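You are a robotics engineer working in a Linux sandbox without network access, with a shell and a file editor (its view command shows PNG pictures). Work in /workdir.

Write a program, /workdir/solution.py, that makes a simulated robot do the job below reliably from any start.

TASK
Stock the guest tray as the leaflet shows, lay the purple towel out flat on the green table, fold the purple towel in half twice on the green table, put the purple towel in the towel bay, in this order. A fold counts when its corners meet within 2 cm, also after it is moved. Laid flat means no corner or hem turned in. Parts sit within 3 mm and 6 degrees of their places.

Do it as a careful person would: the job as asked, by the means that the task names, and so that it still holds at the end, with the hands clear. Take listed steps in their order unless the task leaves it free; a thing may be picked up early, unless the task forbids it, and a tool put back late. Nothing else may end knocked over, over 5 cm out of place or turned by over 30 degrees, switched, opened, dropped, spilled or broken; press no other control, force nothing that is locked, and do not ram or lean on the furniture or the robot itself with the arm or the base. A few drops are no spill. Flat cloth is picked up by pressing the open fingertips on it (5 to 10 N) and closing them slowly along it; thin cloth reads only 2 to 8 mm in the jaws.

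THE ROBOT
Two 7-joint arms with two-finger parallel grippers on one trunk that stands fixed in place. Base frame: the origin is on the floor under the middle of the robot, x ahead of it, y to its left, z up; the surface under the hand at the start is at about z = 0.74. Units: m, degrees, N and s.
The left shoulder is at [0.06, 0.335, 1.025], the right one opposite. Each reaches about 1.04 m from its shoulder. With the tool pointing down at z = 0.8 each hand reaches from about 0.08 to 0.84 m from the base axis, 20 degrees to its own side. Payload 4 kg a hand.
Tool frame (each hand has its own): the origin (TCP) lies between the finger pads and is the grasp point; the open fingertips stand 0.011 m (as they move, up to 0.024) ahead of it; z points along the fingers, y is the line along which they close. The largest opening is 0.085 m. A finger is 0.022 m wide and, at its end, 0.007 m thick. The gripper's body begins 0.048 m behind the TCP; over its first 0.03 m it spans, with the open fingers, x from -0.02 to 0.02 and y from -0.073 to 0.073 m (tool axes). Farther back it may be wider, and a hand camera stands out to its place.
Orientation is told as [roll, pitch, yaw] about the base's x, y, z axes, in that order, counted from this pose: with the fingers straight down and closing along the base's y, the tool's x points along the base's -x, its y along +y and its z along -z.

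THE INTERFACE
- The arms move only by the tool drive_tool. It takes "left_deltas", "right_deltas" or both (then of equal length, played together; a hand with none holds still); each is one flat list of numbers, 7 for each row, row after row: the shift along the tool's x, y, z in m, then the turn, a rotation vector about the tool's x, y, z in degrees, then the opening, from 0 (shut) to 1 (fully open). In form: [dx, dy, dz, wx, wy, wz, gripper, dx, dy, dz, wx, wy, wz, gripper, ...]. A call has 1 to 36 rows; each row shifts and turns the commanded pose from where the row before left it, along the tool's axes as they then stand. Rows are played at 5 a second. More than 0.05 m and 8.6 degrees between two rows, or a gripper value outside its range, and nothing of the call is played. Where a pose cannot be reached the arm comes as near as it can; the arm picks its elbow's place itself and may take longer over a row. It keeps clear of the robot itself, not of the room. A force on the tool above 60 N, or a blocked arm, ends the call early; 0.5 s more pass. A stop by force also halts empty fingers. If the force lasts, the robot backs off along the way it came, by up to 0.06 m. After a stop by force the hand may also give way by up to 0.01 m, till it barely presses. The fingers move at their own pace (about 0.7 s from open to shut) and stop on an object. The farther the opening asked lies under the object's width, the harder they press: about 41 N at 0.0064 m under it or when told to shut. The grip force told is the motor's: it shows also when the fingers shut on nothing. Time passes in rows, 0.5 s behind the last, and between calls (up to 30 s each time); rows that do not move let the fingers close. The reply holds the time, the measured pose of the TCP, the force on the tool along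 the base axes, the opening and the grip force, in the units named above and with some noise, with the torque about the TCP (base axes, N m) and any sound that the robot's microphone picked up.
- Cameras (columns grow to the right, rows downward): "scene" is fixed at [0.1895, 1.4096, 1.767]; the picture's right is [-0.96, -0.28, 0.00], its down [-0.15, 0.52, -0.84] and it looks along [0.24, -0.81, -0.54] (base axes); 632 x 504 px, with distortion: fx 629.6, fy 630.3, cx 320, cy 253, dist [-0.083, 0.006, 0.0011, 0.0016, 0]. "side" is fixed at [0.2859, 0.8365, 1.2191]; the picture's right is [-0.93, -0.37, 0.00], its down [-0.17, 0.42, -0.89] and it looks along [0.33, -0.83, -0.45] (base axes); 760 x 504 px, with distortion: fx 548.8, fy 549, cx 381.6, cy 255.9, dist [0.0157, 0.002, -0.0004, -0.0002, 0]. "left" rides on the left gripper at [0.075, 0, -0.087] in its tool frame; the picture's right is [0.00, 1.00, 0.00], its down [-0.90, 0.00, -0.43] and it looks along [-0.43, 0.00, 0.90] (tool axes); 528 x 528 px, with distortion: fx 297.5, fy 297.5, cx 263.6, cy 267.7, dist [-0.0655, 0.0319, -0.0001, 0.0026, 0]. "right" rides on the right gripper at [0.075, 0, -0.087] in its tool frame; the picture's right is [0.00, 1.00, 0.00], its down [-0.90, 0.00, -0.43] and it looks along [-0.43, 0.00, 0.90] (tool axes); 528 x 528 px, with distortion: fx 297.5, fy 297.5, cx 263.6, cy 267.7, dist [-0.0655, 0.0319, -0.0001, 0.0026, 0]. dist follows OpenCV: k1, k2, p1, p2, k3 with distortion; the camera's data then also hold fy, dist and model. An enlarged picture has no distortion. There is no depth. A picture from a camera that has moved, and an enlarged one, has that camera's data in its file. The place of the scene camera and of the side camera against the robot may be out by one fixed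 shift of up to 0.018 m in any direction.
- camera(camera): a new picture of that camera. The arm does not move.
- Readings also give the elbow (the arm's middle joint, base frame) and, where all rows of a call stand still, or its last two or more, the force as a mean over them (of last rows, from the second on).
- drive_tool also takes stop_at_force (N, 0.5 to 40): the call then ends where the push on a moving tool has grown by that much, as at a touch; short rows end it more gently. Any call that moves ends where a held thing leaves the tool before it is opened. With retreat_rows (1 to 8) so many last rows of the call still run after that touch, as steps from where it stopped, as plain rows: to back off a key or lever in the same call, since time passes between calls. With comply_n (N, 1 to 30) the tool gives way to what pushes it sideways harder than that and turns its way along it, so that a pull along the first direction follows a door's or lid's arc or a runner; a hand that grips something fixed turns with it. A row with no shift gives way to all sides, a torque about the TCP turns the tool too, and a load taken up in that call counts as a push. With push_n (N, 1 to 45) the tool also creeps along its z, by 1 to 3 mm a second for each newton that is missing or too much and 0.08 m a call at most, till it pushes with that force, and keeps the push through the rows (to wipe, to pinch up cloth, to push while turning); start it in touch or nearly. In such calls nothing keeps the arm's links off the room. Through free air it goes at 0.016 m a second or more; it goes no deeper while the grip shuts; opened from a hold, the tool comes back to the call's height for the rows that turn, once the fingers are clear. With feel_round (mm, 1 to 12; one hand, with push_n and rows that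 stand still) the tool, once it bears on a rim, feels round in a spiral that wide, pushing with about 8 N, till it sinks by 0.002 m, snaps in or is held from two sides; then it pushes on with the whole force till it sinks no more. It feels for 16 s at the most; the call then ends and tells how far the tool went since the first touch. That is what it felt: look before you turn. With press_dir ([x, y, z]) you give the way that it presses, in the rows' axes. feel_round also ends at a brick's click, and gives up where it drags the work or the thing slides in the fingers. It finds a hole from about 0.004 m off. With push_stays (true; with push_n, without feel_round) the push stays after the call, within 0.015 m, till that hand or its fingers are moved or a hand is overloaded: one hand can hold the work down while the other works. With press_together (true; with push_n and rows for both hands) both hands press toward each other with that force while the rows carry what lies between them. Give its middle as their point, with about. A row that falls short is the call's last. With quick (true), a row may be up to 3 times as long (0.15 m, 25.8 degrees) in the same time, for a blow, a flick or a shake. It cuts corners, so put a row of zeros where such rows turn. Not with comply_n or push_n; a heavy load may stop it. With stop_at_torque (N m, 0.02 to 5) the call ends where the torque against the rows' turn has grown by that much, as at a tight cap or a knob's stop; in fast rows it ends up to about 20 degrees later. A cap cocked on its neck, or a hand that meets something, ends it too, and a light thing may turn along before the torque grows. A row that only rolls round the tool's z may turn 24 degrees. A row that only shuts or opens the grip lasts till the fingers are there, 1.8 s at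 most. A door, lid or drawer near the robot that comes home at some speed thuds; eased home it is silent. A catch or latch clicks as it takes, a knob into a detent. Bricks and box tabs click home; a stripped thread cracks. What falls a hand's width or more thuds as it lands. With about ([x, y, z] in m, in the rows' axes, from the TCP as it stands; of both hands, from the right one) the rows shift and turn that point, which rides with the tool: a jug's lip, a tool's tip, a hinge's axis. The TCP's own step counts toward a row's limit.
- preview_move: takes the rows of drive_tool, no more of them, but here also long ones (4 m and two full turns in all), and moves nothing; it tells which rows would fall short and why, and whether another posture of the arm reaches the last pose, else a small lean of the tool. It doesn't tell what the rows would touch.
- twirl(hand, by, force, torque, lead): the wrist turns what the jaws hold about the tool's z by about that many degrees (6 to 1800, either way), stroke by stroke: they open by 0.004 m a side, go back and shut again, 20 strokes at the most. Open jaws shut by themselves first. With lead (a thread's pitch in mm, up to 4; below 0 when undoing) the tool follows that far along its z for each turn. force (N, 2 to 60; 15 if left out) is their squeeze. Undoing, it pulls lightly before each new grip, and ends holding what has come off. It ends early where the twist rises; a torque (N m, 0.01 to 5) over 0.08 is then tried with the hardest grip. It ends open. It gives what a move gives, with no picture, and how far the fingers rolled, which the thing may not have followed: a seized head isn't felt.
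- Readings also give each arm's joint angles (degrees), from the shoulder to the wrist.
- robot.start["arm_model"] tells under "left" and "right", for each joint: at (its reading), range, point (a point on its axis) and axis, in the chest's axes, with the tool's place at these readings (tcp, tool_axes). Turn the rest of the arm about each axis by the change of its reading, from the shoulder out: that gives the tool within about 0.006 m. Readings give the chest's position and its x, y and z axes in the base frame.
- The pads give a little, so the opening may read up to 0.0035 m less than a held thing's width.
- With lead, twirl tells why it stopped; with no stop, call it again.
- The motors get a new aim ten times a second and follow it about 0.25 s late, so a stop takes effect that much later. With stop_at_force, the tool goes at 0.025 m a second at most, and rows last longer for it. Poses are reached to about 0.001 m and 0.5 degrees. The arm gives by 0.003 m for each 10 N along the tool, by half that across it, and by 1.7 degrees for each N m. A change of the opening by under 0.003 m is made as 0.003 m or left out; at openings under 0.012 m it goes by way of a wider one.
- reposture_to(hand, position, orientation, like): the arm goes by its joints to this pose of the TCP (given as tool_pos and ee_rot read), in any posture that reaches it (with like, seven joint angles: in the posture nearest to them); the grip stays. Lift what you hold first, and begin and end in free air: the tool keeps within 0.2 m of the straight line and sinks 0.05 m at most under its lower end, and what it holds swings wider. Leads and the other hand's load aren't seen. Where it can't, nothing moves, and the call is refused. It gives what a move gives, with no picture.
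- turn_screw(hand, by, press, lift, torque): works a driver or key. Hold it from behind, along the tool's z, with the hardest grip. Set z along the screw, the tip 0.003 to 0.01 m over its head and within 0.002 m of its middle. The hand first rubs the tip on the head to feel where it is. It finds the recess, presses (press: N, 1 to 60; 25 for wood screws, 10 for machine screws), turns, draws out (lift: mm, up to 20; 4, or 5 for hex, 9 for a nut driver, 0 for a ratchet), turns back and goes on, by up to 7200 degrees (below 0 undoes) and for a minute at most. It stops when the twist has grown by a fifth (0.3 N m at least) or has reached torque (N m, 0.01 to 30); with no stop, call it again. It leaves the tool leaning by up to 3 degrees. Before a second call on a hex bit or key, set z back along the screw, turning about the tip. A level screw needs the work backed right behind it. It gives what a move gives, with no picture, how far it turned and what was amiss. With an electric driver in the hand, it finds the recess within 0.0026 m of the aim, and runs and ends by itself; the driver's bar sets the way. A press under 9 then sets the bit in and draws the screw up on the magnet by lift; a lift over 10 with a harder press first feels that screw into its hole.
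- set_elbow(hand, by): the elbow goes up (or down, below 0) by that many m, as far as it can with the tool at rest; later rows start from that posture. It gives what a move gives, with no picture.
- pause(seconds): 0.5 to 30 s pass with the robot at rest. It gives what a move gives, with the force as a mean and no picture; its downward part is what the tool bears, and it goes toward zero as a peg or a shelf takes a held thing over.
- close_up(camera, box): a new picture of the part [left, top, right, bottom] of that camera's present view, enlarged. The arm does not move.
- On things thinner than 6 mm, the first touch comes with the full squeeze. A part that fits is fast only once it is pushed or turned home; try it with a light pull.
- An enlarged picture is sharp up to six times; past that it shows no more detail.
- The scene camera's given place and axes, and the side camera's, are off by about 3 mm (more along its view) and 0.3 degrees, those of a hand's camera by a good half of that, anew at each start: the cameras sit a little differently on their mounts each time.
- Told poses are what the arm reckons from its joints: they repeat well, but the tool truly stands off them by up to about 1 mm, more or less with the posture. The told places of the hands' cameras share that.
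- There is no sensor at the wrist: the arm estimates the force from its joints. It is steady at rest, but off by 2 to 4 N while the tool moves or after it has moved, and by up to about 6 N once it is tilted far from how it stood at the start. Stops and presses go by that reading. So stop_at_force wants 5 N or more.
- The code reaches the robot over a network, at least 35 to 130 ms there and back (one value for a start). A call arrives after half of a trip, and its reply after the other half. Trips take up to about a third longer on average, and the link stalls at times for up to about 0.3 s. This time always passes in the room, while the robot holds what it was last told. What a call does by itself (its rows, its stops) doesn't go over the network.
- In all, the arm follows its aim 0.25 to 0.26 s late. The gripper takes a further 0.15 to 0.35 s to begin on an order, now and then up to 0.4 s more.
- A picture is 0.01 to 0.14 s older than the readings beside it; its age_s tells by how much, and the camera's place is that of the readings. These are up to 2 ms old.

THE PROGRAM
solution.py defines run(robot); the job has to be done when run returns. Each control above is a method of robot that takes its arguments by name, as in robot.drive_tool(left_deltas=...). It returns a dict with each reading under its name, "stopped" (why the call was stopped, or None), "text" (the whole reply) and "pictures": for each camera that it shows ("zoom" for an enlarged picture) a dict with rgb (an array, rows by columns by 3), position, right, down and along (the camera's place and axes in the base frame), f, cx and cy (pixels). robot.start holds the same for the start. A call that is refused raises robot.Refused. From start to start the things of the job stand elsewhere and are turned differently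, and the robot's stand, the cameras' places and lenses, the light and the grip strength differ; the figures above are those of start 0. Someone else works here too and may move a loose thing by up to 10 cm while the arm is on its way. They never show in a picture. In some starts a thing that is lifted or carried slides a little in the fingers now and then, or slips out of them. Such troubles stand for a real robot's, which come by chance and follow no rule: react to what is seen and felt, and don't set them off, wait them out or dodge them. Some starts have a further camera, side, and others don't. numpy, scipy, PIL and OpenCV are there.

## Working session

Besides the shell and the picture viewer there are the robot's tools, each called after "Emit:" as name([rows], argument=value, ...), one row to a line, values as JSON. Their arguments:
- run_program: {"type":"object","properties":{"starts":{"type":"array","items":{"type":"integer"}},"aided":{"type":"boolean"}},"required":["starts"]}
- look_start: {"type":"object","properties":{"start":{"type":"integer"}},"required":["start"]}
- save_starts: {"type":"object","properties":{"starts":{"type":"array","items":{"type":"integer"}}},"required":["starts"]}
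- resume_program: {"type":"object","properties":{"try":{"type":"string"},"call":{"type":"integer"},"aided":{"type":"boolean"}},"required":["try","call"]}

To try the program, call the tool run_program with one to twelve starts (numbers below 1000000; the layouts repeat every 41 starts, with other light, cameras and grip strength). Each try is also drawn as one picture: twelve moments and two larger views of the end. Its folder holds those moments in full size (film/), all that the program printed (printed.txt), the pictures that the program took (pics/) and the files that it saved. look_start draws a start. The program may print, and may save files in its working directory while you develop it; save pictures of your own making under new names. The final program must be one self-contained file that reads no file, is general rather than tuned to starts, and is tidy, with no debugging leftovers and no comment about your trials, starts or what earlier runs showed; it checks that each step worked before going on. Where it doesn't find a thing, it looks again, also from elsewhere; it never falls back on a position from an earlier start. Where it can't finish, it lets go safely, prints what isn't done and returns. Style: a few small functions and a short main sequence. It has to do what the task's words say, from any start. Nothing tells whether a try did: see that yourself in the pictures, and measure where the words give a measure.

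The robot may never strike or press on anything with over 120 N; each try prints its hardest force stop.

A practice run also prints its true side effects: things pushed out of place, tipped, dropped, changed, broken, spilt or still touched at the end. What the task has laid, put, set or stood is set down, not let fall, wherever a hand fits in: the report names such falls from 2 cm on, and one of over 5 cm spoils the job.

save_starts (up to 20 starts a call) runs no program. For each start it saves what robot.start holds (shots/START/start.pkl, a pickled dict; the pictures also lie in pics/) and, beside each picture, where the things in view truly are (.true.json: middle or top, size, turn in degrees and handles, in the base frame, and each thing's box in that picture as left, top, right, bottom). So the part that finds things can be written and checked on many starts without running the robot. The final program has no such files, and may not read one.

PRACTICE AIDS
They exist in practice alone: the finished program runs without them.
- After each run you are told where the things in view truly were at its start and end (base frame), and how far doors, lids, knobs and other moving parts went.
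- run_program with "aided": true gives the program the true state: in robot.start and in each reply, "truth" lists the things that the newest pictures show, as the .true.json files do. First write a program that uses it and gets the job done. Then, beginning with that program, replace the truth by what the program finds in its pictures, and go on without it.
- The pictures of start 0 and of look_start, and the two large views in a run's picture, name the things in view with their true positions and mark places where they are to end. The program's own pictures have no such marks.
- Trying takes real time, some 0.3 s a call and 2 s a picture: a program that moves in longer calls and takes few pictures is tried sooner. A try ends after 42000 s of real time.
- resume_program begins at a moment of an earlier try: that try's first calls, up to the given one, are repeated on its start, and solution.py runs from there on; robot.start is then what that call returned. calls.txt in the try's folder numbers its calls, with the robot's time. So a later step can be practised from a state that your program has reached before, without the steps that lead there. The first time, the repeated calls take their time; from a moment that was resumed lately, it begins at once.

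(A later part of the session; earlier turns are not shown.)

Emit:
run_program(starts=[580,597,574,584,609,614,598,577,604,594,592,606], aided=true)

```text
start 580: the program ran to its end; ended at 177 s after 73 calls; force stops 0; side effects: none; picture: runs/077_start580/film.png
truly, at the start (base frame, m): guest tray middle [0.564, -0.446, 0.753], turned -89.0 degrees; green rinsing cup middle [0.519, 0.276, 0.784], turned -92.0 degrees; green cup lid middle [0.429, 0.279, 0.761], turned -92.0 degrees; shampoo bottle middle [0.595, 0.158, 0.79], turned -92.0 degrees; body wash bottle middle [0.525, 0.161, 0.79], turned -92.0 degrees; white soap dish middle [0.325, 0.218, 0.755], turned 37.0 degrees; yellow soap bar middle [0.445, 0.179, 0.759], turned -92.0 degrees; toothbrush box middle [0.605, 0.293, 0.827], turned -92.0 degrees; toothbrush box middle [0.603, 0.233, 0.827], turned -92.0 degrees; purple towel middle [0.503, -0.072, 0.754], its own corners [[0.658, 0.013, 0.743], [0.428, 0.121, 0.746], [0.36, -0.159, 0.743], [0.538, -0.26, 0.758]], 63% lying open; green table top [0.67, -0.1, 0.74], turned -90.0 degrees; towel bay top [0.494, -0.447, 0.745], turned -89.0 degrees; grey parts board middle [0.482, 0.222, 0.753], turned -92.0 degrees; leaflet middle [0.818, -0.088, 0.873], turned -87.0 degrees
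truly, at the end (base frame, m): guest tray middle [0.564, -0.446, 0.753], turned -89.0 degrees; green rinsing cup middle [0.519, 0.276, 0.784], turned -92.0 degrees; green cup lid middle [0.429, 0.279, 0.761], turned -92.0 degrees; shampoo bottle middle [0.595, 0.158, 0.79], turned -92.0 degrees; body wash bottle middle [0.525, 0.161, 0.79], turned -92.0 degrees; white soap dish middle [0.325, 0.218, 0.755], turned 37.0 degrees; yellow soap bar middle [0.445, 0.179, 0.759], turned -92.0 degrees; toothbrush box middle [0.605, 0.293, 0.827], turned -92.0 degrees; toothbrush box middle [0.603, 0.233, 0.827], turned -92.0 degrees; purple towel middle [0.488, -0.454, 0.758], its own corners [[0.417, -0.539, 0.758], [0.421, -0.532, 0.765], [0.416, -0.531, 0.748], [0.416, -0.539, 0.753]], 26% lying open; green table top [0.67, -0.1, 0.74], turned -90.0 degrees; towel bay top [0.494, -0.447, 0.745], turned -89.0 degrees; grey parts board middle [0.482, 0.222, 0.753], turned -92.0 degrees
truly, parts that move: brown carton right bottom flap turns from 90 (shut) to 0 (open) degrees: -0 at the start, -0 to -0 on the way, -0 at the end; brown carton front bottom flap turns from 90 (shut) to 0 (open) degrees: 0 at the start, 0 to 0 on the way, 0 at the end; brown carton back bottom flap turns from 90 (shut) to 0 (open) degrees: 0 at the start, 0 to 0 on the way, 0 at the end; brown carton left bottom flap turns from 90 (shut) to 0 (open) degrees: 0 at the start, 0 to 0 on the way, 0 at the end

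start 597: the program ran to its end; ended at 229 s after 100 calls; force stops 0; side effects: none; picture: runs/077_start597/film.png
truly, at the start (base frame, m): guest tray middle [0.605, -0.348, 0.753], turned -34.0 degrees; green rinsing cup middle [0.607, 0.427, 0.784], turned -101.0 degrees; green cup lid middle [0.519, 0.444, 0.761], turned -101.0 degrees; shampoo bottle middle [0.664, 0.299, 0.79], turned -101.0 degrees; body wash bottle middle [0.595, 0.312, 0.79], turned -101.0 degrees; white soap dish middle [0.436, 0.336, 0.756], turned -126.0 degrees; yellow soap bar middle [0.416, 0.45, 0.758], turned 105.0 degrees; toothbrush box middle [0.694, 0.43, 0.827], turned -101.0 degrees; toothbrush box middle [0.683, 0.371, 0.827], turned -101.0 degrees; purple towel middle [0.578, 0.074, 0.754], its own corners [[0.721, 0.178, 0.743], [0.483, 0.259, 0.744], [0.447, -0.03, 0.743], [0.636, -0.108, 0.758]], 63% lying open; green table top [0.77, 0.05, 0.74], turned -90.0 degrees; towel bay top [0.566, -0.406, 0.745], turned -34.0 degrees; grey parts board middle [0.562, 0.379, 0.753], turned -101.0 degrees
truly, at the end (base frame, m): guest tray middle [0.605, -0.348, 0.753], turned -34.0 degrees; green rinsing cup middle [0.607, 0.427, 0.784], turned -101.0 degrees; green cup lid middle [0.519, 0.444, 0.761], turned -101.0 degrees; shampoo bottle middle [0.664, 0.299, 0.79], turned -101.0 degrees; body wash bottle middle [0.595, 0.312, 0.79], turned -101.0 degrees; white soap dish middle [0.436, 0.336, 0.756], turned -126.0 degrees; yellow soap bar middle [0.416, 0.45, 0.758], turned 105.0 degrees; toothbrush box middle [0.694, 0.43, 0.827], turned -101.0 degrees; toothbrush box middle [0.683, 0.371, 0.827], turned -101.0 degrees; purple towel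 middle [0.563, -0.405, 0.759], its own corners [[0.455, -0.42, 0.753], [0.465, -0.441, 0.76], [0.463, -0.41, 0.748], [0.464, -0.436, 0.748]], 27% lying open; green table top [0.77, 0.05, 0.74], turned -90.0 degrees; towel bay top [0.566, -0.406, 0.745], turned -34.0 degrees; grey parts board middle [0.562, 0.379, 0.753], turned -101.0 degrees
truly, parts that move: brown carton back bottom flap turns from 90 (shut) to 0 (open) degrees: 0 at the start, 0 to 0 on the way, 0 at the end; brown carton front bottom flap turns from 90 (shut) to 0 (open) degrees: 0 at the start, 0 to 0 on the way, 0 at the end; brown carton left bottom flap turns from 90 (shut) to 0 (open) degrees: 0 at the start, 0 to 0 on the way, 0 at the end; brown carton right bottom flap turns from 90 (shut) to 0 (open) degrees: -0 at the start, -0 to -0 on the way, -0 at the end

start 574: the program ran to its end; ended at 133 s after 67 calls; force stops 0; side effects: none; picture: runs/077_start574/film.png
truly, at the start (base frame, m): guest tray middle [0.596, -0.404, 0.753], turned 20.0 degrees; green rinsing cup middle [0.565, 0.404, 0.784], turned -92.0 degrees; green cup lid middle [0.408, 0.395, 0.761], turned 3.0 degrees; shampoo bottle middle [0.641, 0.287, 0.79], turned -92.0 degrees; body wash bottle middle [0.571, 0.289, 0.79], turned -92.0 degrees; white soap dish middle [0.366, 0.254, 0.755], turned 50.0 degrees; yellow soap bar middle [0.492, 0.307, 0.759], turned -92.0 degrees; toothbrush box middle [0.651, 0.421, 0.827], turned -92.0 degrees; toothbrush box middle [0.649, 0.361, 0.827], turned -92.0 degrees; purple towel middle [0.604, 0.006, 0.754], its own corners [[0.731, 0.129, 0.743], [0.484, 0.175, 0.744], [0.489, -0.117, 0.743], [0.687, -0.167, 0.758]], 62% lying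 open; green table top [0.72, 0.0, 0.74], turned -90.0 degrees; towel bay top [0.62, -0.47, 0.745], turned 20.0 degrees; grey parts board middle [0.528, 0.35, 0.753], turned -92.0 degrees
truly, at the end (base frame, m): guest tray middle [0.596, -0.404, 0.753], turned 20.0 degrees; green rinsing cup middle [0.565, 0.404, 0.784], turned -92.0 degrees; green cup lid middle [0.408, 0.395, 0.761], turned 3.0 degrees; shampoo bottle middle [0.641, 0.287, 0.79], turned -92.0 degrees; body wash bottle middle [0.571, 0.289, 0.79], turned -92.0 degrees; white soap dish middle [0.366, 0.254, 0.755], turned 50.0 degrees; yellow soap bar middle [0.492, 0.307, 0.759], turned -92.0 degrees; toothbrush box middle [0.651, 0.421, 0.827], turned -92.0 degrees; toothbrush box middle [0.649, 0.361, 0.827], turned -92.0 degrees; purple towel middle [0.621, -0.47, 0.759], its own corners [[0.556, -0.56, 0.759], [0.558, -0.553, 0.765], [0.562, -0.554, 0.748], [0.564, -0.565, 0.754]], 26% lying open; green table top [0.72, 0.0, 0.74], turned -90.0 degrees; towel bay top [0.62, -0.47, 0.745], turned 20.0 degrees; grey parts board middle [0.528, 0.35, 0.753], turned -92.0 degrees

start 584: the program ran to its end; ended at 174 s after 76 calls; force stops 0; side effects: none; picture: runs/077_start584/film.png
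truly, at the start (base frame, m): guest tray middle [0.731, -0.587, 0.753], turned 29.0 degrees; green rinsing cup middle [0.409, 0.241, 0.784], turned 68.0 degrees; green cup lid middle [0.501, 0.226, 0.761], turned -89.0 degrees; shampoo bottle middle [0.674, 0.116, 0.79], turned -89.0 degrees; body wash bottle middle [0.604, 0.114, 0.79], turned -89.0 degrees; white soap dish middle [0.42, 0.127, 0.756], turned -46.0 degrees; yellow soap bar middle [0.524, 0.127, 0.759], turned -89.0 degrees; toothbrush box middle [0.675, 0.251, 0.827], turned -89.0 degrees; toothbrush box middle [0.677, 0.191, 0.827], turned -89.0 degrees; purple towel middle [0.646, -0.116, 0.754], its own corners [[0.778, 0.001, 0.743], [0.534, 0.058, 0.744], [0.526, -0.233, 0.743], [0.722, -0.293, 0.758]], 63% lying open; green table top [0.77, -0.15, 0.74], turned -90.0 degrees; towel bay top [0.765, -0.649, 0.745], turned 29.0 degrees
truly, at the end (base frame, m): guest tray middle [0.731, -0.587, 0.753], turned 29.0 degrees; green rinsing cup middle [0.409, 0.241, 0.784], turned 68.0 degrees; green cup lid middle [0.501, 0.226, 0.761], turned -89.0 degrees; shampoo bottle middle [0.674, 0.116, 0.79], turned -89.0 degrees; body wash bottle middle [0.604, 0.114, 0.79], turned -89.0 degrees; white soap dish middle [0.42, 0.127, 0.756], turned -46.0 degrees; yellow soap bar middle [0.524, 0.127, 0.759], turned -89.0 degrees; toothbrush box middle [0.675, 0.251, 0.827], turned -89.0 degrees; toothbrush box middle [0.677, 0.191, 0.827], turned -89.0 degrees; purple towel middle [0.768, -0.653, 0.758], its own corners [[0.732, -0.757, 0.759], [0.735, -0.749, 0.769], [0.728, -0.752, 0.748], [0.732, -0.758, 0.753]], 27% lying open; green table top [0.77, -0.15, 0.74], turned -90.0 degrees; towel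 bay top [0.765, -0.649, 0.745], turned 29.0 degrees; grey parts board middle [0.557, 0.173, 0.753], turned -89.0 degrees

start 609: the program ran to its end; ended at 174 s after 82 calls; force stops 0; side effects: none; picture: runs/077_start609/film.png
truly, at the start (base frame, m): guest tray middle [0.744, -0.462, 0.753], turned 106.0 degrees; green rinsing cup middle [0.412, 0.356, 0.784], turned -70.0 degrees; green cup lid middle [0.5, 0.355, 0.761], turned -87.0 degrees; shampoo bottle middle [0.675, 0.248, 0.79], turned -87.0 degrees; body wash bottle middle [0.605, 0.245, 0.79], turned -87.0 degrees; white soap dish middle [0.434, 0.249, 0.756], turned 37.0 degrees; yellow soap bar middle [0.524, 0.256, 0.759], turned -87.0 degrees; toothbrush box middle [0.673, 0.383, 0.827], turned -87.0 degrees; toothbrush box middle [0.676, 0.323, 0.827], turned -87.0 degrees; purple towel middle [0.568, -0.036, 0.754], its own corners [[0.662, 0.114, 0.743], [0.411, 0.1, 0.744], [0.486, -0.182, 0.743], [0.69, -0.184, 0.758]], 63% lying open; green table top [0.77, -0.05, 0.74], turned -90.0 degrees; towel bay top [0.812, -0.442, 0.745], turned 106.0 degrees; grey parts board middle [0.557, 0.303, 0.753], turned -87.0 degrees
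truly, at the end (base frame, m): guest tray middle [0.744, -0.462, 0.753], turned 106.0 degrees; green rinsing cup middle [0.412, 0.356, 0.784], turned -70.0 degrees; green cup lid middle [0.5, 0.355, 0.761], turned -87.0 degrees; shampoo bottle middle [0.675, 0.248, 0.79], turned -87.0 degrees; body wash bottle middle [0.605, 0.245, 0.79], turned -87.0 degrees; white soap dish middle [0.434, 0.249, 0.756], turned 37.0 degrees; yellow soap bar middle [0.524, 0.256, 0.759], turned -87.0 degrees; toothbrush box middle [0.673, 0.383, 0.827], turned -87.0 degrees; toothbrush box middle [0.676, 0.323, 0.827], turned -87.0 degrees; purple towel middle [0.811, -0.448, 0.758], its own corners [[0.747, -0.543, 0.751], [0.746, -0.531, 0.765], [0.745, -0.52, 0.748], [0.744, -0.532, 0.751]], 26% lying open; green table top [0.77, -0.05, 0.74], turned -90.0 degrees; towel bay top [0.812, -0.442, 0.745], turned 106.0 degrees; grey parts board middle [0.557, 0.303, 0.753], turned -87.0 degrees
truly, parts that move: brown carton back bottom flap turns from 90 (shut) to 0 (open) degrees: 0 at the start, 0 to 0 on the way, 0 at the end; brown carton front bottom flap turns from 90 (shut) to 0 (open) degrees: 0 at the start, 0 to 0 on the way, 0 at the end; brown carton left bottom flap turns from 90 (shut) to 0 (open) degrees: 0 at the start, 0 to 0 on the way, 0 at the end

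start 614: the program ran to its end; ended at 144 s after 67 calls; force stops 0; side effects: none; picture: runs/077_start614/film.png
truly, at the start (base frame, m): guest tray middle [0.732, -0.438, 0.753], turned 105.0 degrees; green rinsing cup middle [0.605, 0.321, 0.784], turned -92.0 degrees; green cup lid middle [0.429, 0.354, 0.761], turned -147.0 degrees; shampoo bottle middle [0.682, 0.204, 0.79], turned -92.0 degrees; body wash bottle middle [0.612, 0.206, 0.79], turned -92.0 degrees; white soap dish middle [0.413, 0.214, 0.755], turned -24.0 degrees; yellow soap bar middle [0.532, 0.223, 0.759], turned -92.0 degrees; toothbrush box middle [0.691, 0.338, 0.827], turned -92.0 degrees; toothbrush box middle [0.689, 0.278, 0.827], turned -92.0 degrees; purple towel middle [0.633, -0.009, 0.754], its own corners [[0.771, 0.102, 0.743], [0.523, 0.167, 0.75], [0.508, -0.121, 0.743], [0.7, -0.189, 0.758]], 62% lying open; green table top [0.77, -0.05, 0.74], turned -90.0 degrees; towel bay top [0.8, -0.42, 0.745], turned 105.0 degrees
truly, at the end (base frame, m): guest tray middle [0.732, -0.438, 0.753], turned 105.0 degrees; green rinsing cup middle [0.605, 0.321, 0.784], turned -92.0 degrees; green cup lid middle [0.429, 0.354, 0.761], turned -147.0 degrees; shampoo bottle middle [0.682, 0.204, 0.79], turned -92.0 degrees; body wash bottle middle [0.612, 0.206, 0.79], turned -92.0 degrees; white soap dish middle [0.413, 0.214, 0.755], turned -24.0 degrees; yellow soap bar middle [0.532, 0.223, 0.759], turned -92.0 degrees; toothbrush box middle [0.691, 0.338, 0.827], turned -92.0 degrees; toothbrush box middle [0.689, 0.278, 0.827], turned -92.0 degrees; purple towel middle [0.797, -0.421, 0.758], its own corners [[0.75, -0.52, 0.758], [0.753, -0.518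, 0.766], [0.751, -0.516, 0.748], [0.761, -0.521, 0.753]], 27% lying open; green table top [0.77, -0.05, 0.74], turned -90.0 degrees; towel bay top [0.8, -0.42, 0.745], turned 105.0 degrees; grey parts board middle [0.568, 0.267, 0.753], turned -92.0 degrees

start 598: the program ran to its end; ended at 160 s after 73 calls; force stops 0; side effects: none; picture: runs/077_start598/film.png
truly, at the start (base frame, m): guest tray middle [0.671, -0.319, 0.753], turned -96.0 degrees; green rinsing cup middle [0.656, 0.382, 0.784], turned -88.0 degrees; green cup lid middle [0.566, 0.379, 0.761], turned -88.0 degrees; shampoo bottle middle [0.74, 0.269, 0.79], turned -88.0 degrees; body wash bottle middle [0.67, 0.267, 0.79], turned -88.0 degrees; white soap dish middle [0.454, 0.365, 0.754], turned 130.0 degrees; yellow soap bar middle [0.487, 0.259, 0.759], turned 75.0 degrees; toothbrush box middle [0.741, 0.404, 0.827], turned -88.0 degrees; toothbrush box middle [0.742, 0.344, 0.827], turned -88.0 degrees; purple towel middle [0.626, 0.012, 0.754], its own corners [[0.787, 0.085, 0.743], [0.571, 0.213, 0.744], [0.476, -0.063, 0.743], [0.645, -0.178, 0.758]], 63% lying open; green table top [0.82, 0.0, 0.74], turned -90.0 degrees; towel bay top [0.601, -0.311, 0.745], turned -96.0 degrees; dried plum tin middle [0.513, -0.19, 0.561], turned -90.0 degrees
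truly, at the end (base frame, m): guest tray middle [0.671, -0.319, 0.753], turned -96.0 degrees; green rinsing cup middle [0.656, 0.382, 0.784], turned -88.0 degrees; green cup lid middle [0.566, 0.379, 0.761], turned -88.0 degrees; shampoo bottle middle [0.74, 0.269, 0.79], turned -88.0 degrees; body wash bottle middle [0.67, 0.267, 0.79], turned -88.0 degrees; white soap dish middle [0.454, 0.365, 0.754], turned 130.0 degrees; yellow soap bar middle [0.487, 0.259, 0.759], turned 75.0 degrees; toothbrush box middle [0.741, 0.404, 0.827], turned -88.0 degrees; toothbrush box middle [0.742, 0.344, 0.827], turned -88.0 degrees; purple towel middle [0.597, -0.325, 0.759], its own corners [[0.504, -0.386, 0.757], [0.501, -0.38, 0.763], [0.509, -0.379, 0.748], [0.511, -0.384, 0.753]], 27% lying open; green table top [0.82, 0.0, 0.74], turned -90.0 degrees; towel bay top [0.601, -0.311, 0.745], turned -96.0 degrees; grey parts board middle [0.623, 0.326, 0.753], turned -88.0 degrees
truly, parts that move: brown carton back bottom flap turns from 90 (shut) to 0 (open) degrees: 0 at the start, 0 to 0 on the way, 0 at the end; brown carton front bottom flap turns from 90 (shut) to 0 (open) degrees: 0 at the start, 0 to 0 on the way, 0 at the end; brown carton right bottom flap turns from 90 (shut) to 0 (open) degrees: -0 at the start, -0 to -0 on the way, -0 at the end; brown carton left bottom flap turns from 90 (shut) to 0 (open) degrees: 0 at the start, 0 to 0 on the way, 0 at the end

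start 577: the program ran to its end; ended at 167 s after 73 calls; force stops 0; side effects: none; picture: runs/077_start577/film.png
truly, at the start (base frame, m): guest tray middle [0.574, -0.545, 0.753], turned -109.0 degrees; green rinsing cup middle [0.505, 0.255, 0.784], turned -90.0 degrees; green cup lid middle [0.304, 0.27, 0.758], turned 15.0 degrees; shampoo bottle middle [0.585, 0.14, 0.79], turned -90.0 degrees; body wash bottle middle [0.515, 0.14, 0.79], turned -90.0 degrees; white soap dish middle [0.3, 0.095, 0.754], turned 1.0 degrees; yellow soap bar middle [0.435, 0.155, 0.759], turned -90.0 degrees; toothbrush box middle [0.59, 0.275, 0.827], turned -90.0 degrees; toothbrush box middle [0.59, 0.215, 0.827], turned -90.0 degrees; purple towel middle [0.488, -0.156, 0.754], its own corners [[0.626, -0.046, 0.743], [0.385, 0.024, 0.744], [0.362, -0.267, 0.743], [0.555, -0.336, 0.758]], 62% lying open; green table top [0.67, -0.15, 0.74], turned -90.0 degrees; towel bay top [0.507, -0.522, 0.745], turned -109.0 degrees; grey parts board middle [0.47, 0.2, 0.753], turned -90.0 degrees; leaflet middle [0.837, -0.137, 0.873], turned -91.0 degrees
truly, at the end (base frame, m): guest tray middle [0.574, -0.545, 0.753], turned -109.0 degrees; green rinsing cup middle [0.505, 0.255, 0.784], turned -90.0 degrees; green cup lid middle [0.304, 0.27, 0.758], turned 15.0 degrees; shampoo bottle middle [0.585, 0.14, 0.79], turned -90.0 degrees; body wash bottle middle [0.515, 0.14, 0.79], turned -90.0 degrees; white soap dish middle [0.3, 0.095, 0.754], turned 1.0 degrees; yellow soap bar middle [0.435, 0.155, 0.759], turned -90.0 degrees; toothbrush box middle [0.59, 0.275, 0.827], turned -90.0 degrees; toothbrush box middle [0.59, 0.215, 0.827], turned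 -90.0 degrees; purple towel middle [0.504, -0.528, 0.76], its own corners [[0.402, -0.571, 0.756], [0.407, -0.568, 0.764], [0.407, -0.57, 0.748], [0.409, -0.576, 0.752]], 26% lying open; green table top [0.67, -0.15, 0.74], turned -90.0 degrees; towel bay top [0.507, -0.522, 0.745], turned -109.0 degrees; grey parts board middle [0.47, 0.2, 0.753], turned -90.0 degrees

start 604: the program ran to its end; ended at 152 s after 73 calls; force stops 0; side effects: none; picture: runs/077_start604/film.png
truly, at the start (base frame, m): guest tray middle [0.641, -0.502, 0.753], turned -55.0 degrees; green rinsing cup middle [0.6, 0.342, 0.784], turned -94.0 degrees; green cup lid middle [0.51, 0.348, 0.761], turned -94.0 degrees; shampoo bottle middle [0.427, 0.355, 0.79], turned -4.0 degrees; body wash bottle middle [0.449, 0.44, 0.755], turned -3.0 degrees; white soap dish middle [0.417, 0.264, 0.756], turned 71.0 degrees; yellow soap bar middle [0.523, 0.247, 0.759], turned -94.0 degrees; toothbrush box middle [0.686, 0.356, 0.827], turned -94.0 degrees; toothbrush box middle [0.682, 0.296, 0.827], turned -94.0 degrees; purple towel middle [0.569, -0.049, 0.754], its own corners [[0.7, 0.069, 0.743], [0.455, 0.125, 0.744], [0.45, -0.167, 0.743], [0.646, -0.225, 0.758]], 62% lying open; green table top [0.77, -0.05, 0.74], turned -90.0 degrees; towel bay top [0.584, -0.542, 0.745], turned -55.0 degrees; grey parts board middle [0.561, 0.289, 0.753], turned -94.0 degrees
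truly, at the end (base frame, m): guest tray middle [0.641, -0.502, 0.753], turned -55.0 degrees; green rinsing cup middle [0.6, 0.342, 0.784], turned -94.0 degrees; green cup lid middle [0.51, 0.348, 0.761], turned -94.0 degrees; shampoo bottle middle [0.427, 0.355, 0.79], turned -4.0 degrees; body wash bottle middle [0.449, 0.44, 0.755], turned -3.0 degrees; white soap dish middle [0.417, 0.264, 0.756], turned 71.0 degrees; yellow soap bar middle [0.523, 0.247, 0.759], turned -94.0 degrees; toothbrush box middle [0.686, 0.356, 0.827], turned -94.0 degrees; toothbrush box middle [0.682, 0.296, 0.827], turned -94.0 degrees; purple towel middle [0.574, -0.538, 0.758], its own corners [[0.463, -0.531, 0.758], [0.468, -0.532, 0.769], [0.47, -0.528, 0.748], [0.464, -0.534, 0.752]], 27% lying open; green table top [0.77, -0.05, 0.74], turned -90.0 degrees; towel bay top [0.584, -0.542, 0.745], turned -55.0 degrees; grey parts board middle [0.561, 0.289, 0.753], turned -94.0 degrees
truly, parts that move: brown carton back bottom flap turns from 90 (shut) to 0 (open) degrees: 0 at the start, 0 to 0 on the way, 0 at the end; brown carton right bottom flap turns from 90 (shut) to 0 (open) degrees: -0 at the start, -0 to -0 on the way, -0 at the end; brown carton front bottom flap turns from 90 (shut) to 0 (open) degrees: 0 at the start, 0 to 0 on the way, 0 at the end; brown carton left bottom flap turns from 90 (shut) to 0 (open) degrees: 0 at the start, 0 to 0 on the way, 0 at the end

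start 594: the program ran to its end; ended at 153 s after 73 calls; force stops 0; side effects: none; picture: runs/077_start594/film.png
truly, at the start (base frame, m): guest tray middle [0.583, -0.528, 0.753], turned -41.0 degrees; green rinsing cup middle [0.57, 0.322, 0.784], turned -95.0 degrees; green cup lid middle [0.48, 0.329, 0.761], turned -95.0 degrees; shampoo bottle middle [0.641, 0.201, 0.79], turned -95.0 degrees; body wash bottle middle [0.407, 0.26, 0.79], turned 80.0 degrees; white soap dish middle [0.367, 0.346, 0.754], turned 115.0 degrees; yellow soap bar middle [0.369, 0.209, 0.758], turned 5.0 degrees; toothbrush box middle [0.656, 0.335, 0.827], turned -95.0 degrees; toothbrush box middle [0.652, 0.275, 0.827], turned -95.0 degrees; purple towel middle [0.548, -0.074, 0.754], its own corners [[0.697, 0.021, 0.743], [0.465, 0.117, 0.744], [0.411, -0.17, 0.743], [0.594, -0.26, 0.758]], 63% lying open; green table top [0.72, -0.1, 0.74], turned -90.0 degrees; towel bay top [0.536, -0.58, 0.745], turned -41.0 degrees; grey parts board middle [0.531, 0.27, 0.753], turned -95.0 degrees
truly, at the end (base frame, m): guest tray middle [0.583, -0.528, 0.753], turned -41.0 degrees; green rinsing cup middle [0.57, 0.322, 0.784], turned -95.0 degrees; green cup lid middle [0.48, 0.329, 0.761], turned -95.0 degrees; shampoo bottle middle [0.641, 0.201, 0.79], turned -95.0 degrees; body wash bottle middle [0.407, 0.26, 0.79], turned 80.0 degrees; white soap dish middle [0.367, 0.346, 0.754], turned 115.0 degrees; yellow soap bar middle [0.369, 0.209, 0.758], turned 5.0 degrees; toothbrush box middle [0.656, 0.335, 0.827], turned -95.0 degrees; toothbrush box middle [0.652, 0.275, 0.827], turned -95.0 degrees; purple towel middle [0.529, -0.579, 0.759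], its own corners [[0.422, -0.581, 0.759], [0.432, -0.584, 0.768], [0.425, -0.59, 0.748], [0.416, -0.596, 0.753]], 27% lying open; green table top [0.72, -0.1, 0.74], turned -90.0 degrees; towel bay top [0.536, -0.58, 0.745], turned -41.0 degrees; grey parts board middle [0.531, 0.27, 0.753], turned -95.0 degrees
truly, parts that move: brown carton front bottom flap turns from 90 (shut) to 0 (open) degrees: 0 at the start, 0 to 0 on the way, 0 at the end; brown carton back bottom flap turns from 90 (shut) to 0 (open) degrees: 0 at the start, 0 to 0 on the way, 0 at the end; brown carton left bottom flap turns from 90 (shut) to 0 (open) degrees: 0 at the start, 0 to 0 on the way, 0 at the end

start 592: the program ran to its end; ended at 171 s after 73 calls; force stops 0; side effects: none; picture: runs/077_start592/film.png
truly, at the start (base frame, m): guest tray middle [0.663, -0.374, 0.753], turned -19.0 degrees; green rinsing cup middle [0.62, 0.43, 0.784], turned -95.0 degrees; green cup lid middle [0.53, 0.438, 0.761], turned -95.0 degrees; shampoo bottle middle [0.689, 0.308, 0.79], turned -95.0 degrees; body wash bottle middle [0.464, 0.324, 0.79], turned 55.0 degrees; white soap dish middle [0.449, 0.475, 0.756], turned 178.0 degrees; yellow soap bar middle [0.541, 0.336, 0.759], turned -95.0 degrees; toothbrush box middle [0.706, 0.442, 0.827], turned -95.0 degrees; toothbrush box middle [0.701, 0.383, 0.827], turned -95.0 degrees; purple towel middle [0.591, 0.07, 0.754], its own corners [[0.755, 0.138, 0.743], [0.542, 0.272, 0.744], [0.439, -0.001, 0.743], [0.605, -0.121, 0.758]], 63% lying open; green table top [0.77, 0.05, 0.74], turned -90.0 degrees; towel bay top [0.64, -0.44, 0.745], turned -19.0 degrees; grey parts board middle [0.58, 0.378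, 0.753], turned -95.0 degrees
truly, at the end (base frame, m): guest tray middle [0.663, -0.374, 0.753], turned -19.0 degrees; green rinsing cup middle [0.62, 0.43, 0.784], turned -95.0 degrees; green cup lid middle [0.53, 0.438, 0.761], turned -95.0 degrees; shampoo bottle middle [0.689, 0.308, 0.79], turned -95.0 degrees; body wash bottle middle [0.464, 0.324, 0.79], turned 55.0 degrees; white soap dish middle [0.449, 0.475, 0.756], turned 178.0 degrees; yellow soap bar middle [0.541, 0.336, 0.759], turned -95.0 degrees; toothbrush box middle [0.706, 0.442, 0.827], turned -95.0 degrees; toothbrush box middle [0.701, 0.383, 0.827], turned -95.0 degrees; purple towel middle [0.634, -0.438, 0.76], its own corners [[0.534, -0.491, 0.756], [0.545, -0.49, 0.766], [0.545, -0.488, 0.748], [0.544, -0.498, 0.753]], 26% lying open; green table top [0.77, 0.05, 0.74], turned -90.0 degrees; towel bay top [0.64, -0.44, 0.745], turned -19.0 degrees; grey parts board middle [0.58, 0.378, 0.753], turned -95.0 degrees
truly, parts that move: brown carton right bottom flap turns from 90 (shut) to 0 (open) degrees: -0 at the start, -0 to -0 on the way, -0 at the end; brown carton back bottom flap turns from 90 (shut) to 0 (open) degrees: 0 at the start, 0 to 0 on the way, 0 at the end; brown carton front bottom flap turns from 90 (shut) to 0 (open) degrees: 0 at the start, 0 to 0 on the way, 0 at the end; brown carton left bottom flap turns from 90 (shut) to 0 (open) degrees: 0 at the start, 0 to 0 on the way, 0 at the end

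start 606: the program ran to its end; ended at 160 s after 73 calls; force stops 0; side effects: none; picture: runs/077_start606/film.png
truly, at the start (base frame, m): guest tray middle [0.493, -0.419, 0.753], turned 20.0 degrees; green rinsing cup middle [0.502, 0.412, 0.784], turned -99.0 degrees; green cup lid middle [0.337, 0.44, 0.761], turned 85.0 degrees; shampoo bottle middle [0.564, 0.286, 0.79], turned -99.0 degrees; body wash bottle middle [0.495, 0.296, 0.79], turned -99.0 degrees; white soap dish middle [0.306, 0.298, 0.756], turned -124.0 degrees; yellow soap bar middle [0.418, 0.323, 0.759], turned -99.0 degrees; toothbrush box middle [0.589, 0.419, 0.827], turned -99.0 degrees; toothbrush box middle [0.581, 0.359, 0.827], turned -99.0 degrees; purple towel middle [0.488, -0.017, 0.754], its own corners [[0.629, 0.09, 0.743], [0.389, 0.165, 0.744], [0.36, -0.125, 0.743], [0.55, -0.199, 0.758]], 62% lying open; green table top [0.67, 0.0, 0.74], turned -90.0 degrees; towel bay top [0.516, -0.485, 0.745], turned 20.0 degrees; grey parts board middle [0.46, 0.363, 0.753], turned -99.0 degrees; leaflet middle [0.825, -0.068, 0.873], turned -84.0 degrees
truly, at the end (base frame, m): guest tray middle [0.493, -0.419, 0.753], turned 20.0 degrees; green rinsing cup middle [0.502, 0.412, 0.784], turned -99.0 degrees; green cup lid middle [0.337, 0.44, 0.761], turned 85.0 degrees; shampoo bottle middle [0.564, 0.286, 0.79], turned -99.0 degrees; body wash bottle middle [0.495, 0.296, 0.79], turned -99.0 degrees; white soap dish middle [0.306, 0.298, 0.756], turned -124.0 degrees; yellow soap bar middle [0.418, 0.323, 0.759], turned -99.0 degrees; toothbrush box middle [0.589, 0.419, 0.827], turned -99.0 degrees; toothbrush box middle [0.581, 0.359, 0.827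], turned -99.0 degrees; purple towel middle [0.516, -0.488, 0.758], its own corners [[0.465, -0.588, 0.758], [0.469, -0.58, 0.768], [0.464, -0.579, 0.748], [0.467, -0.586, 0.752]], 27% lying open; green table top [0.67, 0.0, 0.74], turned -90.0 degrees; towel bay top [0.516, -0.485, 0.745], turned 20.0 degrees; grey parts board middle [0.46, 0.363, 0.753], turned -99.0 degrees
truly, parts that move: brown carton back bottom flap turns from 90 (shut) to 0 (open) degrees: 0 at the start, 0 to 0 on the way, 0 at the end; brown carton front bottom flap turns from 90 (shut) to 0 (open) degrees: 0 at the start, 0 to 0 on the way, 0 at the end; brown carton left bottom flap turns from 90 (shut) to 0 (open) degrees: 0 at the start, 0 to 0 on the way, 0 at the end
```

```bash
cd /workdir/dev && python3 tx.py 077 && python3 f1.py 077 && python3 f2.py 077; grep -n "TOWEL\|true\|Trouble\|stow opt" ../runs/077_start597/log.txt | cut -c1-200 | tail -52
```

```text
077_574 d1 T0 l1  AB,DC   2, 10  -1,  3 | aim  -3, 15 | ABD   7,  5  -1,  0   2,  3 zB 20 [ 9  9] | bay   8,  3   3, -2   2, 11 zB 20 [11 13] 
077_577 d2 T0 l1  AB,DC   0, 16  -3, -3 | aim  -6,  9 | ABD   4,  9  -5,  7  -1, -4 zB 20 [13 13] | bay   5,  2   1, -2  -4,  5 zB 19 [ 8  8] 
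077_580 d2 T0 l1  AB,DC   2, 12   0, -1 | aim  -3, 10 | ABD   5, 12  -3,  9   5, -1 zB 23 [13 13] | bay   0,  8  -5,  1   1,  8 zB 20 [ 8  8] 
077_584 d2 T0 r1  AB,DC   0, 12   0, -4 | aim  -3,  7 | ABD   3,  9  -3,  5   3, -4 zB 24 [13 13] | bay  -1,  6  -8,  1   0,  7 zB 24 [ 8  9] 
077_592 d2 T0 l1  AB,DC  14, 14  -1, -1 | aim  -7,  8 | ABD   9,  7  -4,  5   1, -2 zB 23 [13 13] | bay  10,  6  -1,  2  -2, 10 zB 21 [12 12] 
077_594 d2 T0 l1  AB,DC   7, 14   2, -2 | aim  -4,  6 | ABD   7, -7  -1, -5   4, -1 zB 24 [ 8  9] | bay   8, -5  -2, -9   3, 10 zB 23 [16 19] 
077_597 d5 T0 l1  AB,DC   9, 18 -14,  9 | aim -14, 20 | ABD   4,  4 -11, 13 -10, 10 zB 24 [16 16] | bay   2, 13 -18, 26 -14, 22 zB 15 [31 31] 
077_598 d2 T0 l1  AB,DC   4, 17  -4, -3 | aim  -6,  9 | ABD   2, 12   1,  8  -1, -2 zB 19 [14 14] | bay   5,  7   8,  1  -2,  5 zB 18 [ 8 10] 
077_604 d2 T0 r1  AB,DC   1, 16  -3, -2 | aim  -2,  5 | ABD   6,  3   1,  1   3, -1 zB 24 [ 5  6] | bay   2,  7  -2,  4  -1,  8 zB 24 [ 8  8] 
077_606 d2 T0 r1  AB,DC   8, 13   2, -4 | aim  -5,  5 | ABD   5,  9  -1,  1   3, -4 zB 23 [13 13] | bay   2,  9  -4,  3   0,  8 zB 23 [ 8  9] 
077_609 d2 T0 r1  AB,DC   3, 10   3, -1 | aim  -5,  7 | ABD   6, 14  -4,  9   4,  0 zB 23 [14 15] | bay   6, 22   3, 11   5, 11 zB 20 [11 23] 
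077_614 d1 T0 r1  AB,DC   1, 17  -7, -3 | aim  -2,  4 | ABD   5, -5   0,  0  -4, -1 zB 21 [ 9  9] | bay   2,  4  -1,  2  -8,  8 zB 21 [11 11] 
           inset  over    eA    eB   eBn   eAn    mB   mBn     w shear  Lfar Lleft Lnear   yaw draws  pinA pinAn   tuA  tuAn    DC   DCn     x     y
077_574        9     2     1    -1    -1    -1    -1    -1   4.3    16   306   311   309     2     1     1    42    13   -42     3    -1   349   205
077_577       15     0     0     1    -0     2    -1    -2   4.4    -0   317   317   313    -3     2     0    43    14   -45    -3    -3   316    46
077_580       11     2     1    -1     0     1    -2    -1   3.8    -7   317   317   313    -1     2     1    44    16   -44    -1     0   303    78
077_584       11    -0     1     0     0     0     0     0   4.5    -5   318   316   313    13     2     0    43    14   -45    -4     0   406   -35
077_592       13    14     2     1    -2     0    -1     0   6.8    -8   317   315   314     0     2     2    42    14   -42    -1    -1   401   228
077_594       13     7     3     3    -2     1    -2    -2   6.4    -9   317   316   312    -0     2     3    43    13   -43    -2     2   353    88
077_597       17     9     4     2    -1    -1    -1    -7   4.5    -8   309   316   321    -6     5    -1    41    13   -44    10   -14   415   238
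077_598       16     4    -1     0     1     1    -1    -1   4.5    -7   316   312   314    -1     2     2    43    19   -43    -3    -4   443   166
077_604       15     1    -1    -2    -0    -1    -1    -0   8.0   -11   314   316   313     1     2    -1    39    16   -43    -2    -3   404   104
077_606       12     8     0     2    -2     0    -0    -1   6.4    -4   318   314   313    -0     2     1    42    16   -42    -4     2   305   194
077_609        9     3     1    -1     2     2     0     0   7.2   -10   316   316   314    -1     2     2    42    16   -43    -1     3   402    72
077_614       16     1    -2    -2    -4    -2    -4    -1   6.5   -13   306   320   308     1     1    -0    41    16   -43    -3    -7   406    91
mean        13.1   4.3   0.8   0.2  -0.8   0.1  -1.2  -1.3   5.6  -5.5 314.3 315.6 313.2   0.5   2.1   0.8  42.1  15.1 -43.3  -1.0  -2.1 375.2 122.9
sd           2.6   4.1   1.6   1.5   1.5   1.3   1.1   1.8   1.3   7.2   4.4   2.2   2.9   4.3   1.0   1.4   1.2   1.7   0.9   3.6   4.5  45.7  79.6
c inset     1.00  0.13 -0.15  0.16 -0.30 -0.34 -0.38 -0.52  0.02 -0.47 -0.19  0.34  0.35 -0.40  0.44 -0.39 -0.32  0.16 -0.08  0.14 -0.77  0.39  0.18
c over      0.13  1.00  0.56  0.62 -0.36 -0.13  0.14 -0.29  0.24 -0.16  0.09 -0.21  0.42 -0.41  0.40  0.30 -0.05 -0.28  0.54  0.34 -0.11  0.09  0.74
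hand dist | n   w        over      inward(rel. aim)   moved n
0 11.0 |  2   7.2±0.8    2.8±1.6   -1.1±1.0   40.0±1.0    6.5±0.5
0 12.0 |  2   5.5±1.0    5.4±3.6   -3.5±2.5   42.5±0.5    6.5±2.5
0 13.0 |  1   7.2±0.0    0.8±0.0   -6.0±0.0   42.0±0.0    9.0±0.0
0 14.0 |  3   4.2±0.3   -0.4±1.0   -4.6±1.2   43.4±0.4    9.3±0.5
0 15.0 |  3   5.2±1.1    7.2±6.2   -4.5±2.3   41.8±0.3    4.7±1.2
0 17.0 |  1   6.4±0.0    6.9±0.0   -8.0±0.0   43.0±0.0   10.0±0.0
1 12.0 |  1   8.0±0.0   -6.0±0.0   -0.1±0.0   45.0±0.0    5.0±0.0
1 13.0 |  2   4.4±0.4   -2.3±1.7    2.4±1.5   43.2±0.2   10.5±0.5
1 14.0 |  6   4.5±0.7   -2.3±3.2   -1.3±3.2   43.1±0.2    9.7±0.5
1 15.0 |  1   3.8±0.0   -1.0±0.0   -1.0±0.0   44.0±0.0    7.0±0.0
1 16.0 |  2   4.2±0.3    2.0±0.0   -0.0±2.0   43.5±1.5    9.5±1.5
by width
0 4.7 | 15  14.7±1.1   -0.1±2.7   -2.0±3.2   43.1±0.8    8.8±1.6
4.7 5.5 |  1  13.5±0.0   -4.0±0.0    0.9±0.0   43.0±0.0   11.0±0.0
5.5 6.5 |  3  15.0±1.8    4.0±5.7   -4.3±3.9   42.7±0.5    8.0±2.8
6.5 12 |  5  12.9±1.4    3.3±7.2   -2.6±2.5   41.8±1.9    6.0±2.0
33:[37 78 279]    true [[696, 222, 746], [451, 239, 743], [392, -69, 743], [668, -90, 748]] 0.92 0.764
34:[39 89 354] TOWEL laid 
35:[39 89 354]    true [[680, 221, 752], [456, 222, 743], [378, -84, 743], [653, -94, 755]] 0.9 0.77
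36:[40 93 370] TOWEL let go 
37:[40 93 370]    true [[713, 219, 743], [456, 222, 743], [378, -84, 743], [693, -95, 746]] 0.96 0.771
38:[43 95 374] TOWEL look [[714, 217], [429, 233], [378, -83], [694, -96]] [285 320 316 313] 0.0947
39:[43 95 374]    true [[713, 219, 743], [456, 222, 743], [378, -84, 743], [693, -95, 746]] 0.96 0.771
41:[46 104 409] TOWEL pinched [('left', 0.0081, 'G17.4', [-3.4, -0.1, 7.9], array([0.4701, 0.2086, 0.7663]), np.float64(0.047), [19.1, 38.0, 3.5, 115.7, -4.9, 21.1, 87.5]), ('right', 0.0045, 'G39.9', 
42:[46 104 409]    true [[713, 219, 743], [471, 211, 742], [421, -89, 745], [693, -95, 746]] 0.86 0.77
43:[48 115 482] TOWEL laid 
44:[48 115 482]    true [[717, 248, 743], [463, 223, 749], [437, -74, 752], [714, -74, 744]] 0.9 0.78
45:[49 119 499] TOWEL let go 
46:[49 119 499]    true [[717, 248, 743], [437, 236, 743], [399, -73, 743], [714, -74, 744]] 0.99 0.772
47:[52 121 503] TOWEL look [[718, 244], [434, 241], [398, -73], [714, -76]] [283 316 316 320] 0.0952
48:[52 121 503]    true [[717, 248, 743], [437, 236, 743], [399, -73, 743], [714, -74, 744]] 0.99 0.772
50:[55 130 536] TOWEL pinched [('left', 0.0064, 'G14.3', [3.4, 1.0, 6.5], array([0.6767, 0.2256, 0.7681]), np.float64(0.0428), [12.6, 61.9, 8.8, 56.0, -9.2, 67.1, 86.4]), ('right', 0.0064, 'G11.6', [2
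51:[55 130 536]    true [[677, 246, 746], [404, 240, 743], [399, -74, 743], [672, -71, 749]] 0.93 0.765
52:[57 141 608] TOWEL laid 
53:[57 141 608]    true [[679, 221, 751], [414, 240, 743], [381, -79, 743], [654, -91, 755]] 0.93 0.771
54:[58 146 625] TOWEL let go 
55:[58 146 625]    true [[729, 213, 743], [414, 240, 743], [381, -79, 743], [698, -94, 743]] 1.0 0.749
56:[61 148 630] TOWEL look [[730, 209], [415, 238], [380, -78], [699, -94]] [316 317 319 305] 0.0968
57:[61 148 630]    true [[729, 213, 743], [414, 240, 743], [381, -79, 743], [698, -94, 743]] 1.0 0.749
59:[65 156 654] TOWEL pinched [('left', 0.0045, 'G39.7', [1.0, 0.9, 8.0], array([0.6866, 0.2022, 0.767 ]), np.float64(0.0441), [13.6, 64.3, 6.2, 50.6, -6.1, 70.0, 87.5]), ('right', 0.0045, 'G40.2', [2
60:[65 156 654]    true [[688, 219, 745], [420, 241, 743], [381, -77, 743], [655, -88, 749]] 0.95 0.765
61:[66 159 675] TOWEL turned 
62:[66 159 675]    true [[457, 219, 760], [420, 241, 743], [374, -76, 743], [425, -86, 764]] 0.52 0.78
63:[67 163 686] TOWEL let go 
64:[67 163 686]    true [[410, 223, 760], [421, 240, 743], [374, -76, 743], [387, -87, 762]] 0.53 0.766
65:[73 167 692] TOWEL look [[566, 212], [408, 219], [377, -74], [530, -107]] [158 294 157 321] 0.05
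66:[73 167 692]    true [[410, 223, 760], [421, 240, 743], [374, -76, 743], [387, -87, 762]] 0.53 0.766
69:[78 178 723] TOWEL pinched [('left', 0.0073, 'G26.1', [2.6, 1.9, 7.3], array([0.4774, 0.1861, 0.7729]), np.float64(0.0462), [20.8, 40.2, 13.1, 109.7, -34.1, 34.4, 24.3])]
70:[78 178 723]    true [[411, 211, 763], [447, 226, 743], [374, -74, 743], [387, -84, 762]] 0.5 0.778
71:[79 182 743] TOWEL turned 
72:[79 182 743]    true [[371, -62, 786], [407, -16, 765], [373, -75, 743], [384, -86, 759]] 0.27 0.806
73:[80 186 754] TOWEL let go 
74:[80 186 754]    true [[369, -79, 750], [382, -89, 764], [373, -75, 743], [382, -86, 749]] 0.27 0.781
76:[88 194 764] TOWEL look [[547, 45], [387, 70], [368, -79], [529, -105]] [162 150 162 150] 0.024
77:[88 194 764]    true [[369, -79, 750], [382, -89, 764], [373, -75, 743], [382, -86, 749]] 0.27 0.781
78:[88 194 764] stow options [0.0047, 0.0067, 0.0085, 0.0097, 0.0137, 0.0025, 0.0129, 0.0147] [[0, 9], [0, 9], [0, 9], [0, -24], [0, -24]]
80:[93 205 801] TOWEL pinched [('right', 0.012, 'G38.6', [-0.1, -2.2, 6.5], array([ 0.4315, -0.0416,  0.7729]), np.float64(0.0621), [19.0, 40.6, -11.0, 115.0, -36.0, 16.4, 0.1])]
81:[93 205 801]    true [[380, -38, 790], [393, -53, 785], [394, -64, 743], [393, -56, 756]] 0.23 0.798
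82:[94 208 826] TOWEL lifted 
83:[94 208 826]    true [[393, 72, 919], [404, 47, 922], [406, 25, 874], [404, 41, 894]] 0.13 0.928
84:[95 213 854] TOWEL over 
85:[95 213 854]    true [[572, -291, 929], [569, -314, 929], [562, -342, 885], [566, -323, 900]] 0.13 0.936
86:[96 217 883] TOWEL in (0.0095, 29.0, [2.0, -0.4, 0.9])
87:[96 217 883]    true [[496, -370, 796], [500, -387, 810], [466, -413, 748], [491, -411, 787]] 0.23 0.812
88:[97 220 895] TOWEL let go 
89:[97 220 895]    true [[455, -420, 753], [465, -441, 760], [463, -410, 748], [464, -436, 748]] 0.27 0.789
92:[99 226 902] TOWEL stowed [[666, -399], [538, -293], [456, -420], [577, -503]] [166 150 146 136] 0.0244
93:[99 226 902]    true [[455, -420, 753], [465, -441, 760], [463, -410, 748], [464, -436, 748]] 0.27 0.789
```

```bash
cd /workdir/dev && cat >> f2.py <<'EOF'
for h in (0,1):
  print('hand',h)
  for r in sorted(rows,key=lambda r:r[1]):
    if r[0]==h and (abs(r[3])>4.5): print(r[-1].replace('start','').ljust(9),'dist %4.1f w %3.1f over %5.1f in %5.1f pin %4.1f z %d'%(r[1],r[2],r[3],r[4],r[7],r[8]))
EOF
python3 f2.py 050 051 052 053 054 055 056 060 063 064 067 069 070 076 077
```

```text
hand dist | n   w        over      inward(rel. aim)   moved n
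0 11.0 |  2   7.2±0.8    2.8±1.6   -1.1±1.0   40.0±1.0    6.5±0.5
0 12.0 |  2   5.5±1.0    5.4±3.6   -3.5±2.5   42.5±0.5    6.5±2.5
0 13.0 |  2   5.8±1.5    1.9±1.1   -5.0±1.0   42.5±0.5    9.0±0.0
0 14.0 | 12   4.8±0.8   -0.6±1.1   -3.4±1.7   42.9±0.8    8.4±1.3
0 15.0 | 28   5.0±0.9    0.0±4.6   -4.3±2.1   42.6±0.6    7.7±2.0
0 16.0 | 20   5.0±0.8   -0.2±2.4   -5.3±1.6   42.3±1.1    8.0±1.9
0 17.0 | 27   5.1±1.0    0.3±3.7   -4.7±1.9   42.4±1.2    7.6±2.3
0 18.0 | 12   4.8±0.8   -4.2±9.6   -7.6±5.5   42.3±1.3    7.7±2.1
0 19.0 |  6   5.6±1.1   -3.8±4.4   -5.1±2.2   41.9±0.9    7.0±1.6
0 20.0 |  1   4.8±0.0  -10.4±0.0   -2.8±0.0   39.9±0.0    8.0±0.0
1 9.0 |  1   5.9±0.0   15.1±0.0   -1.5±0.0   30.1±0.0    1.0±0.0
1 10.0 |  1   7.3±0.0   -2.9±0.0    6.1±0.0   38.0±0.0    8.0±0.0
1 12.0 |  4   5.0±1.7   -0.7±3.4    3.0±1.9   44.0±0.7    8.8±2.2
1 13.0 |  9   4.7±0.8   -0.8±1.9    3.7±1.6   42.9±0.8   10.2±0.4
1 14.0 | 26   5.2±1.2   -1.6±2.9    2.0±2.7   42.3±1.2    9.4±1.5
1 15.0 | 21   5.1±1.1   -1.3±2.9    2.5±1.9   42.9±1.9    9.1±1.9
1 16.0 | 32   5.0±1.0   -0.9±2.4    1.2±1.7   43.2±1.5    9.6±1.8
1 17.0 | 13   5.4±1.2   -1.1±2.2    0.2±1.5   43.1±1.6    9.5±1.6
1 18.0 |  3   4.3±0.0   -2.3±1.2    0.2±1.9   44.0±0.8    8.7±1.9
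1 19.0 |  2   4.5±0.2   -4.1±0.0   -1.4±0.5   42.5±0.5   11.5±1.5
by width
0 4.7 |128  16.1±1.6   -0.4±2.4   -1.7±3.9   43.2±1.0    8.8±1.9
4.7 5.5 | 19  16.6±1.6   -3.1±7.1   -2.2±5.4   42.5±1.5    9.4±1.3
5.5 6.5 | 43  16.2±1.8   -1.2±5.1   -2.1±4.4   41.6±2.0    8.4±2.3
6.5 12 | 34  15.5±2.0   -1.1±5.2    0.2±3.4   41.6±1.9    7.2±2.4
hand 0
077_606   dist 12.8 w 6.4 over   9.0 in  -6.0 pin 42.0 z 4
064_26    dist 15.1 w 6.9 over  -5.2 in  -3.1 pin 42.0 z 6
077_592   dist 15.1 w 6.8 over  16.0 in  -5.0 pin 42.0 z 3
056_358   dist 15.2 w 6.5 over   9.7 in   1.2 pin 42.9 z 10
050_2     dist 15.2 w 4.6 over   4.8 in  -2.9 pin 43.0 z 9
053_4     dist 15.2 w 4.4 over  -5.2 in  -4.6 pin 43.2 z 6
056_335   dist 15.6 w 5.3 over  -5.3 in  -3.7 pin 42.1 z 10
053_12    dist 15.7 w 4.4 over  -7.1 in  -7.1 pin 42.0 z 10
060_21    dist 15.9 w 4.3 over  -6.6 in  -4.7 pin 42.1 z 6
053_7     dist 16.7 w 4.5 over  -4.9 in  -8.0 pin 44.0 z 4
064_10    dist 16.7 w 4.4 over  -4.5 in  -4.7 pin 43.6 z 5
055_1     dist 17.3 w 4.3 over  -6.1 in  -6.1 pin 44.0 z 6
077_594   dist 17.3 w 6.4 over   6.9 in  -8.0 pin 43.0 z 10
076_568   dist 17.7 w 7.2 over  12.0 in  -1.5 pin 40.0 z 9
076_573   dist 17.8 w 6.4 over  -8.3 in  -0.2 pin 41.0 z 7
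076_557   dist 18.3 w 5.9 over -21.0 in -18.8 pin 40.0 z 7
063_11    dist 18.8 w 4.8 over -28.9 in -20.6 pin 40.0 z 8
067_438   dist 19.0 w 5.9 over -10.0 in  -3.0 pin 42.0 z 7
076_556   dist 19.4 w 7.6 over  -7.4 in  -1.7 pin 40.0 z 6
067_445   dist 19.7 w 4.3 over  -6.0 in  -8.0 pin 43.0 z 4
076_553   dist 20.0 w 4.8 over -10.4 in  -2.8 pin 39.9 z 8
hand 1
069_14    dist 10.0 w 5.9 over  15.1 in  -1.5 pin 30.1 z 1
077_604   dist 12.8 w 8.0 over  -6.0 in  -0.1 pin 45.0 z 5
050_14    dist 14.7 w 6.9 over  -8.2 in   3.3 pin 40.1 z 10
077_597   dist 14.8 w 4.5 over  -7.9 in  -7.2 pin 43.4 z 9
056_362   dist 14.9 w 6.8 over  -6.0 in   2.9 pin 40.0 z 9
056_335   dist 15.5 w 6.0 over  -8.0 in   0.5 pin 40.0 z 12
070_516   dist 15.7 w 4.4 over  -5.0 in   2.1 pin 45.0 z 9
054_14    dist 15.9 w 6.3 over  -5.0 in   2.0 pin 40.0 z 10
076_573   dist 16.1 w 5.2 over -10.0 in  -0.4 pin 44.0 z 10
076_556   dist 17.8 w 7.2 over  -7.0 in   2.2 pin 39.0 z 8
```

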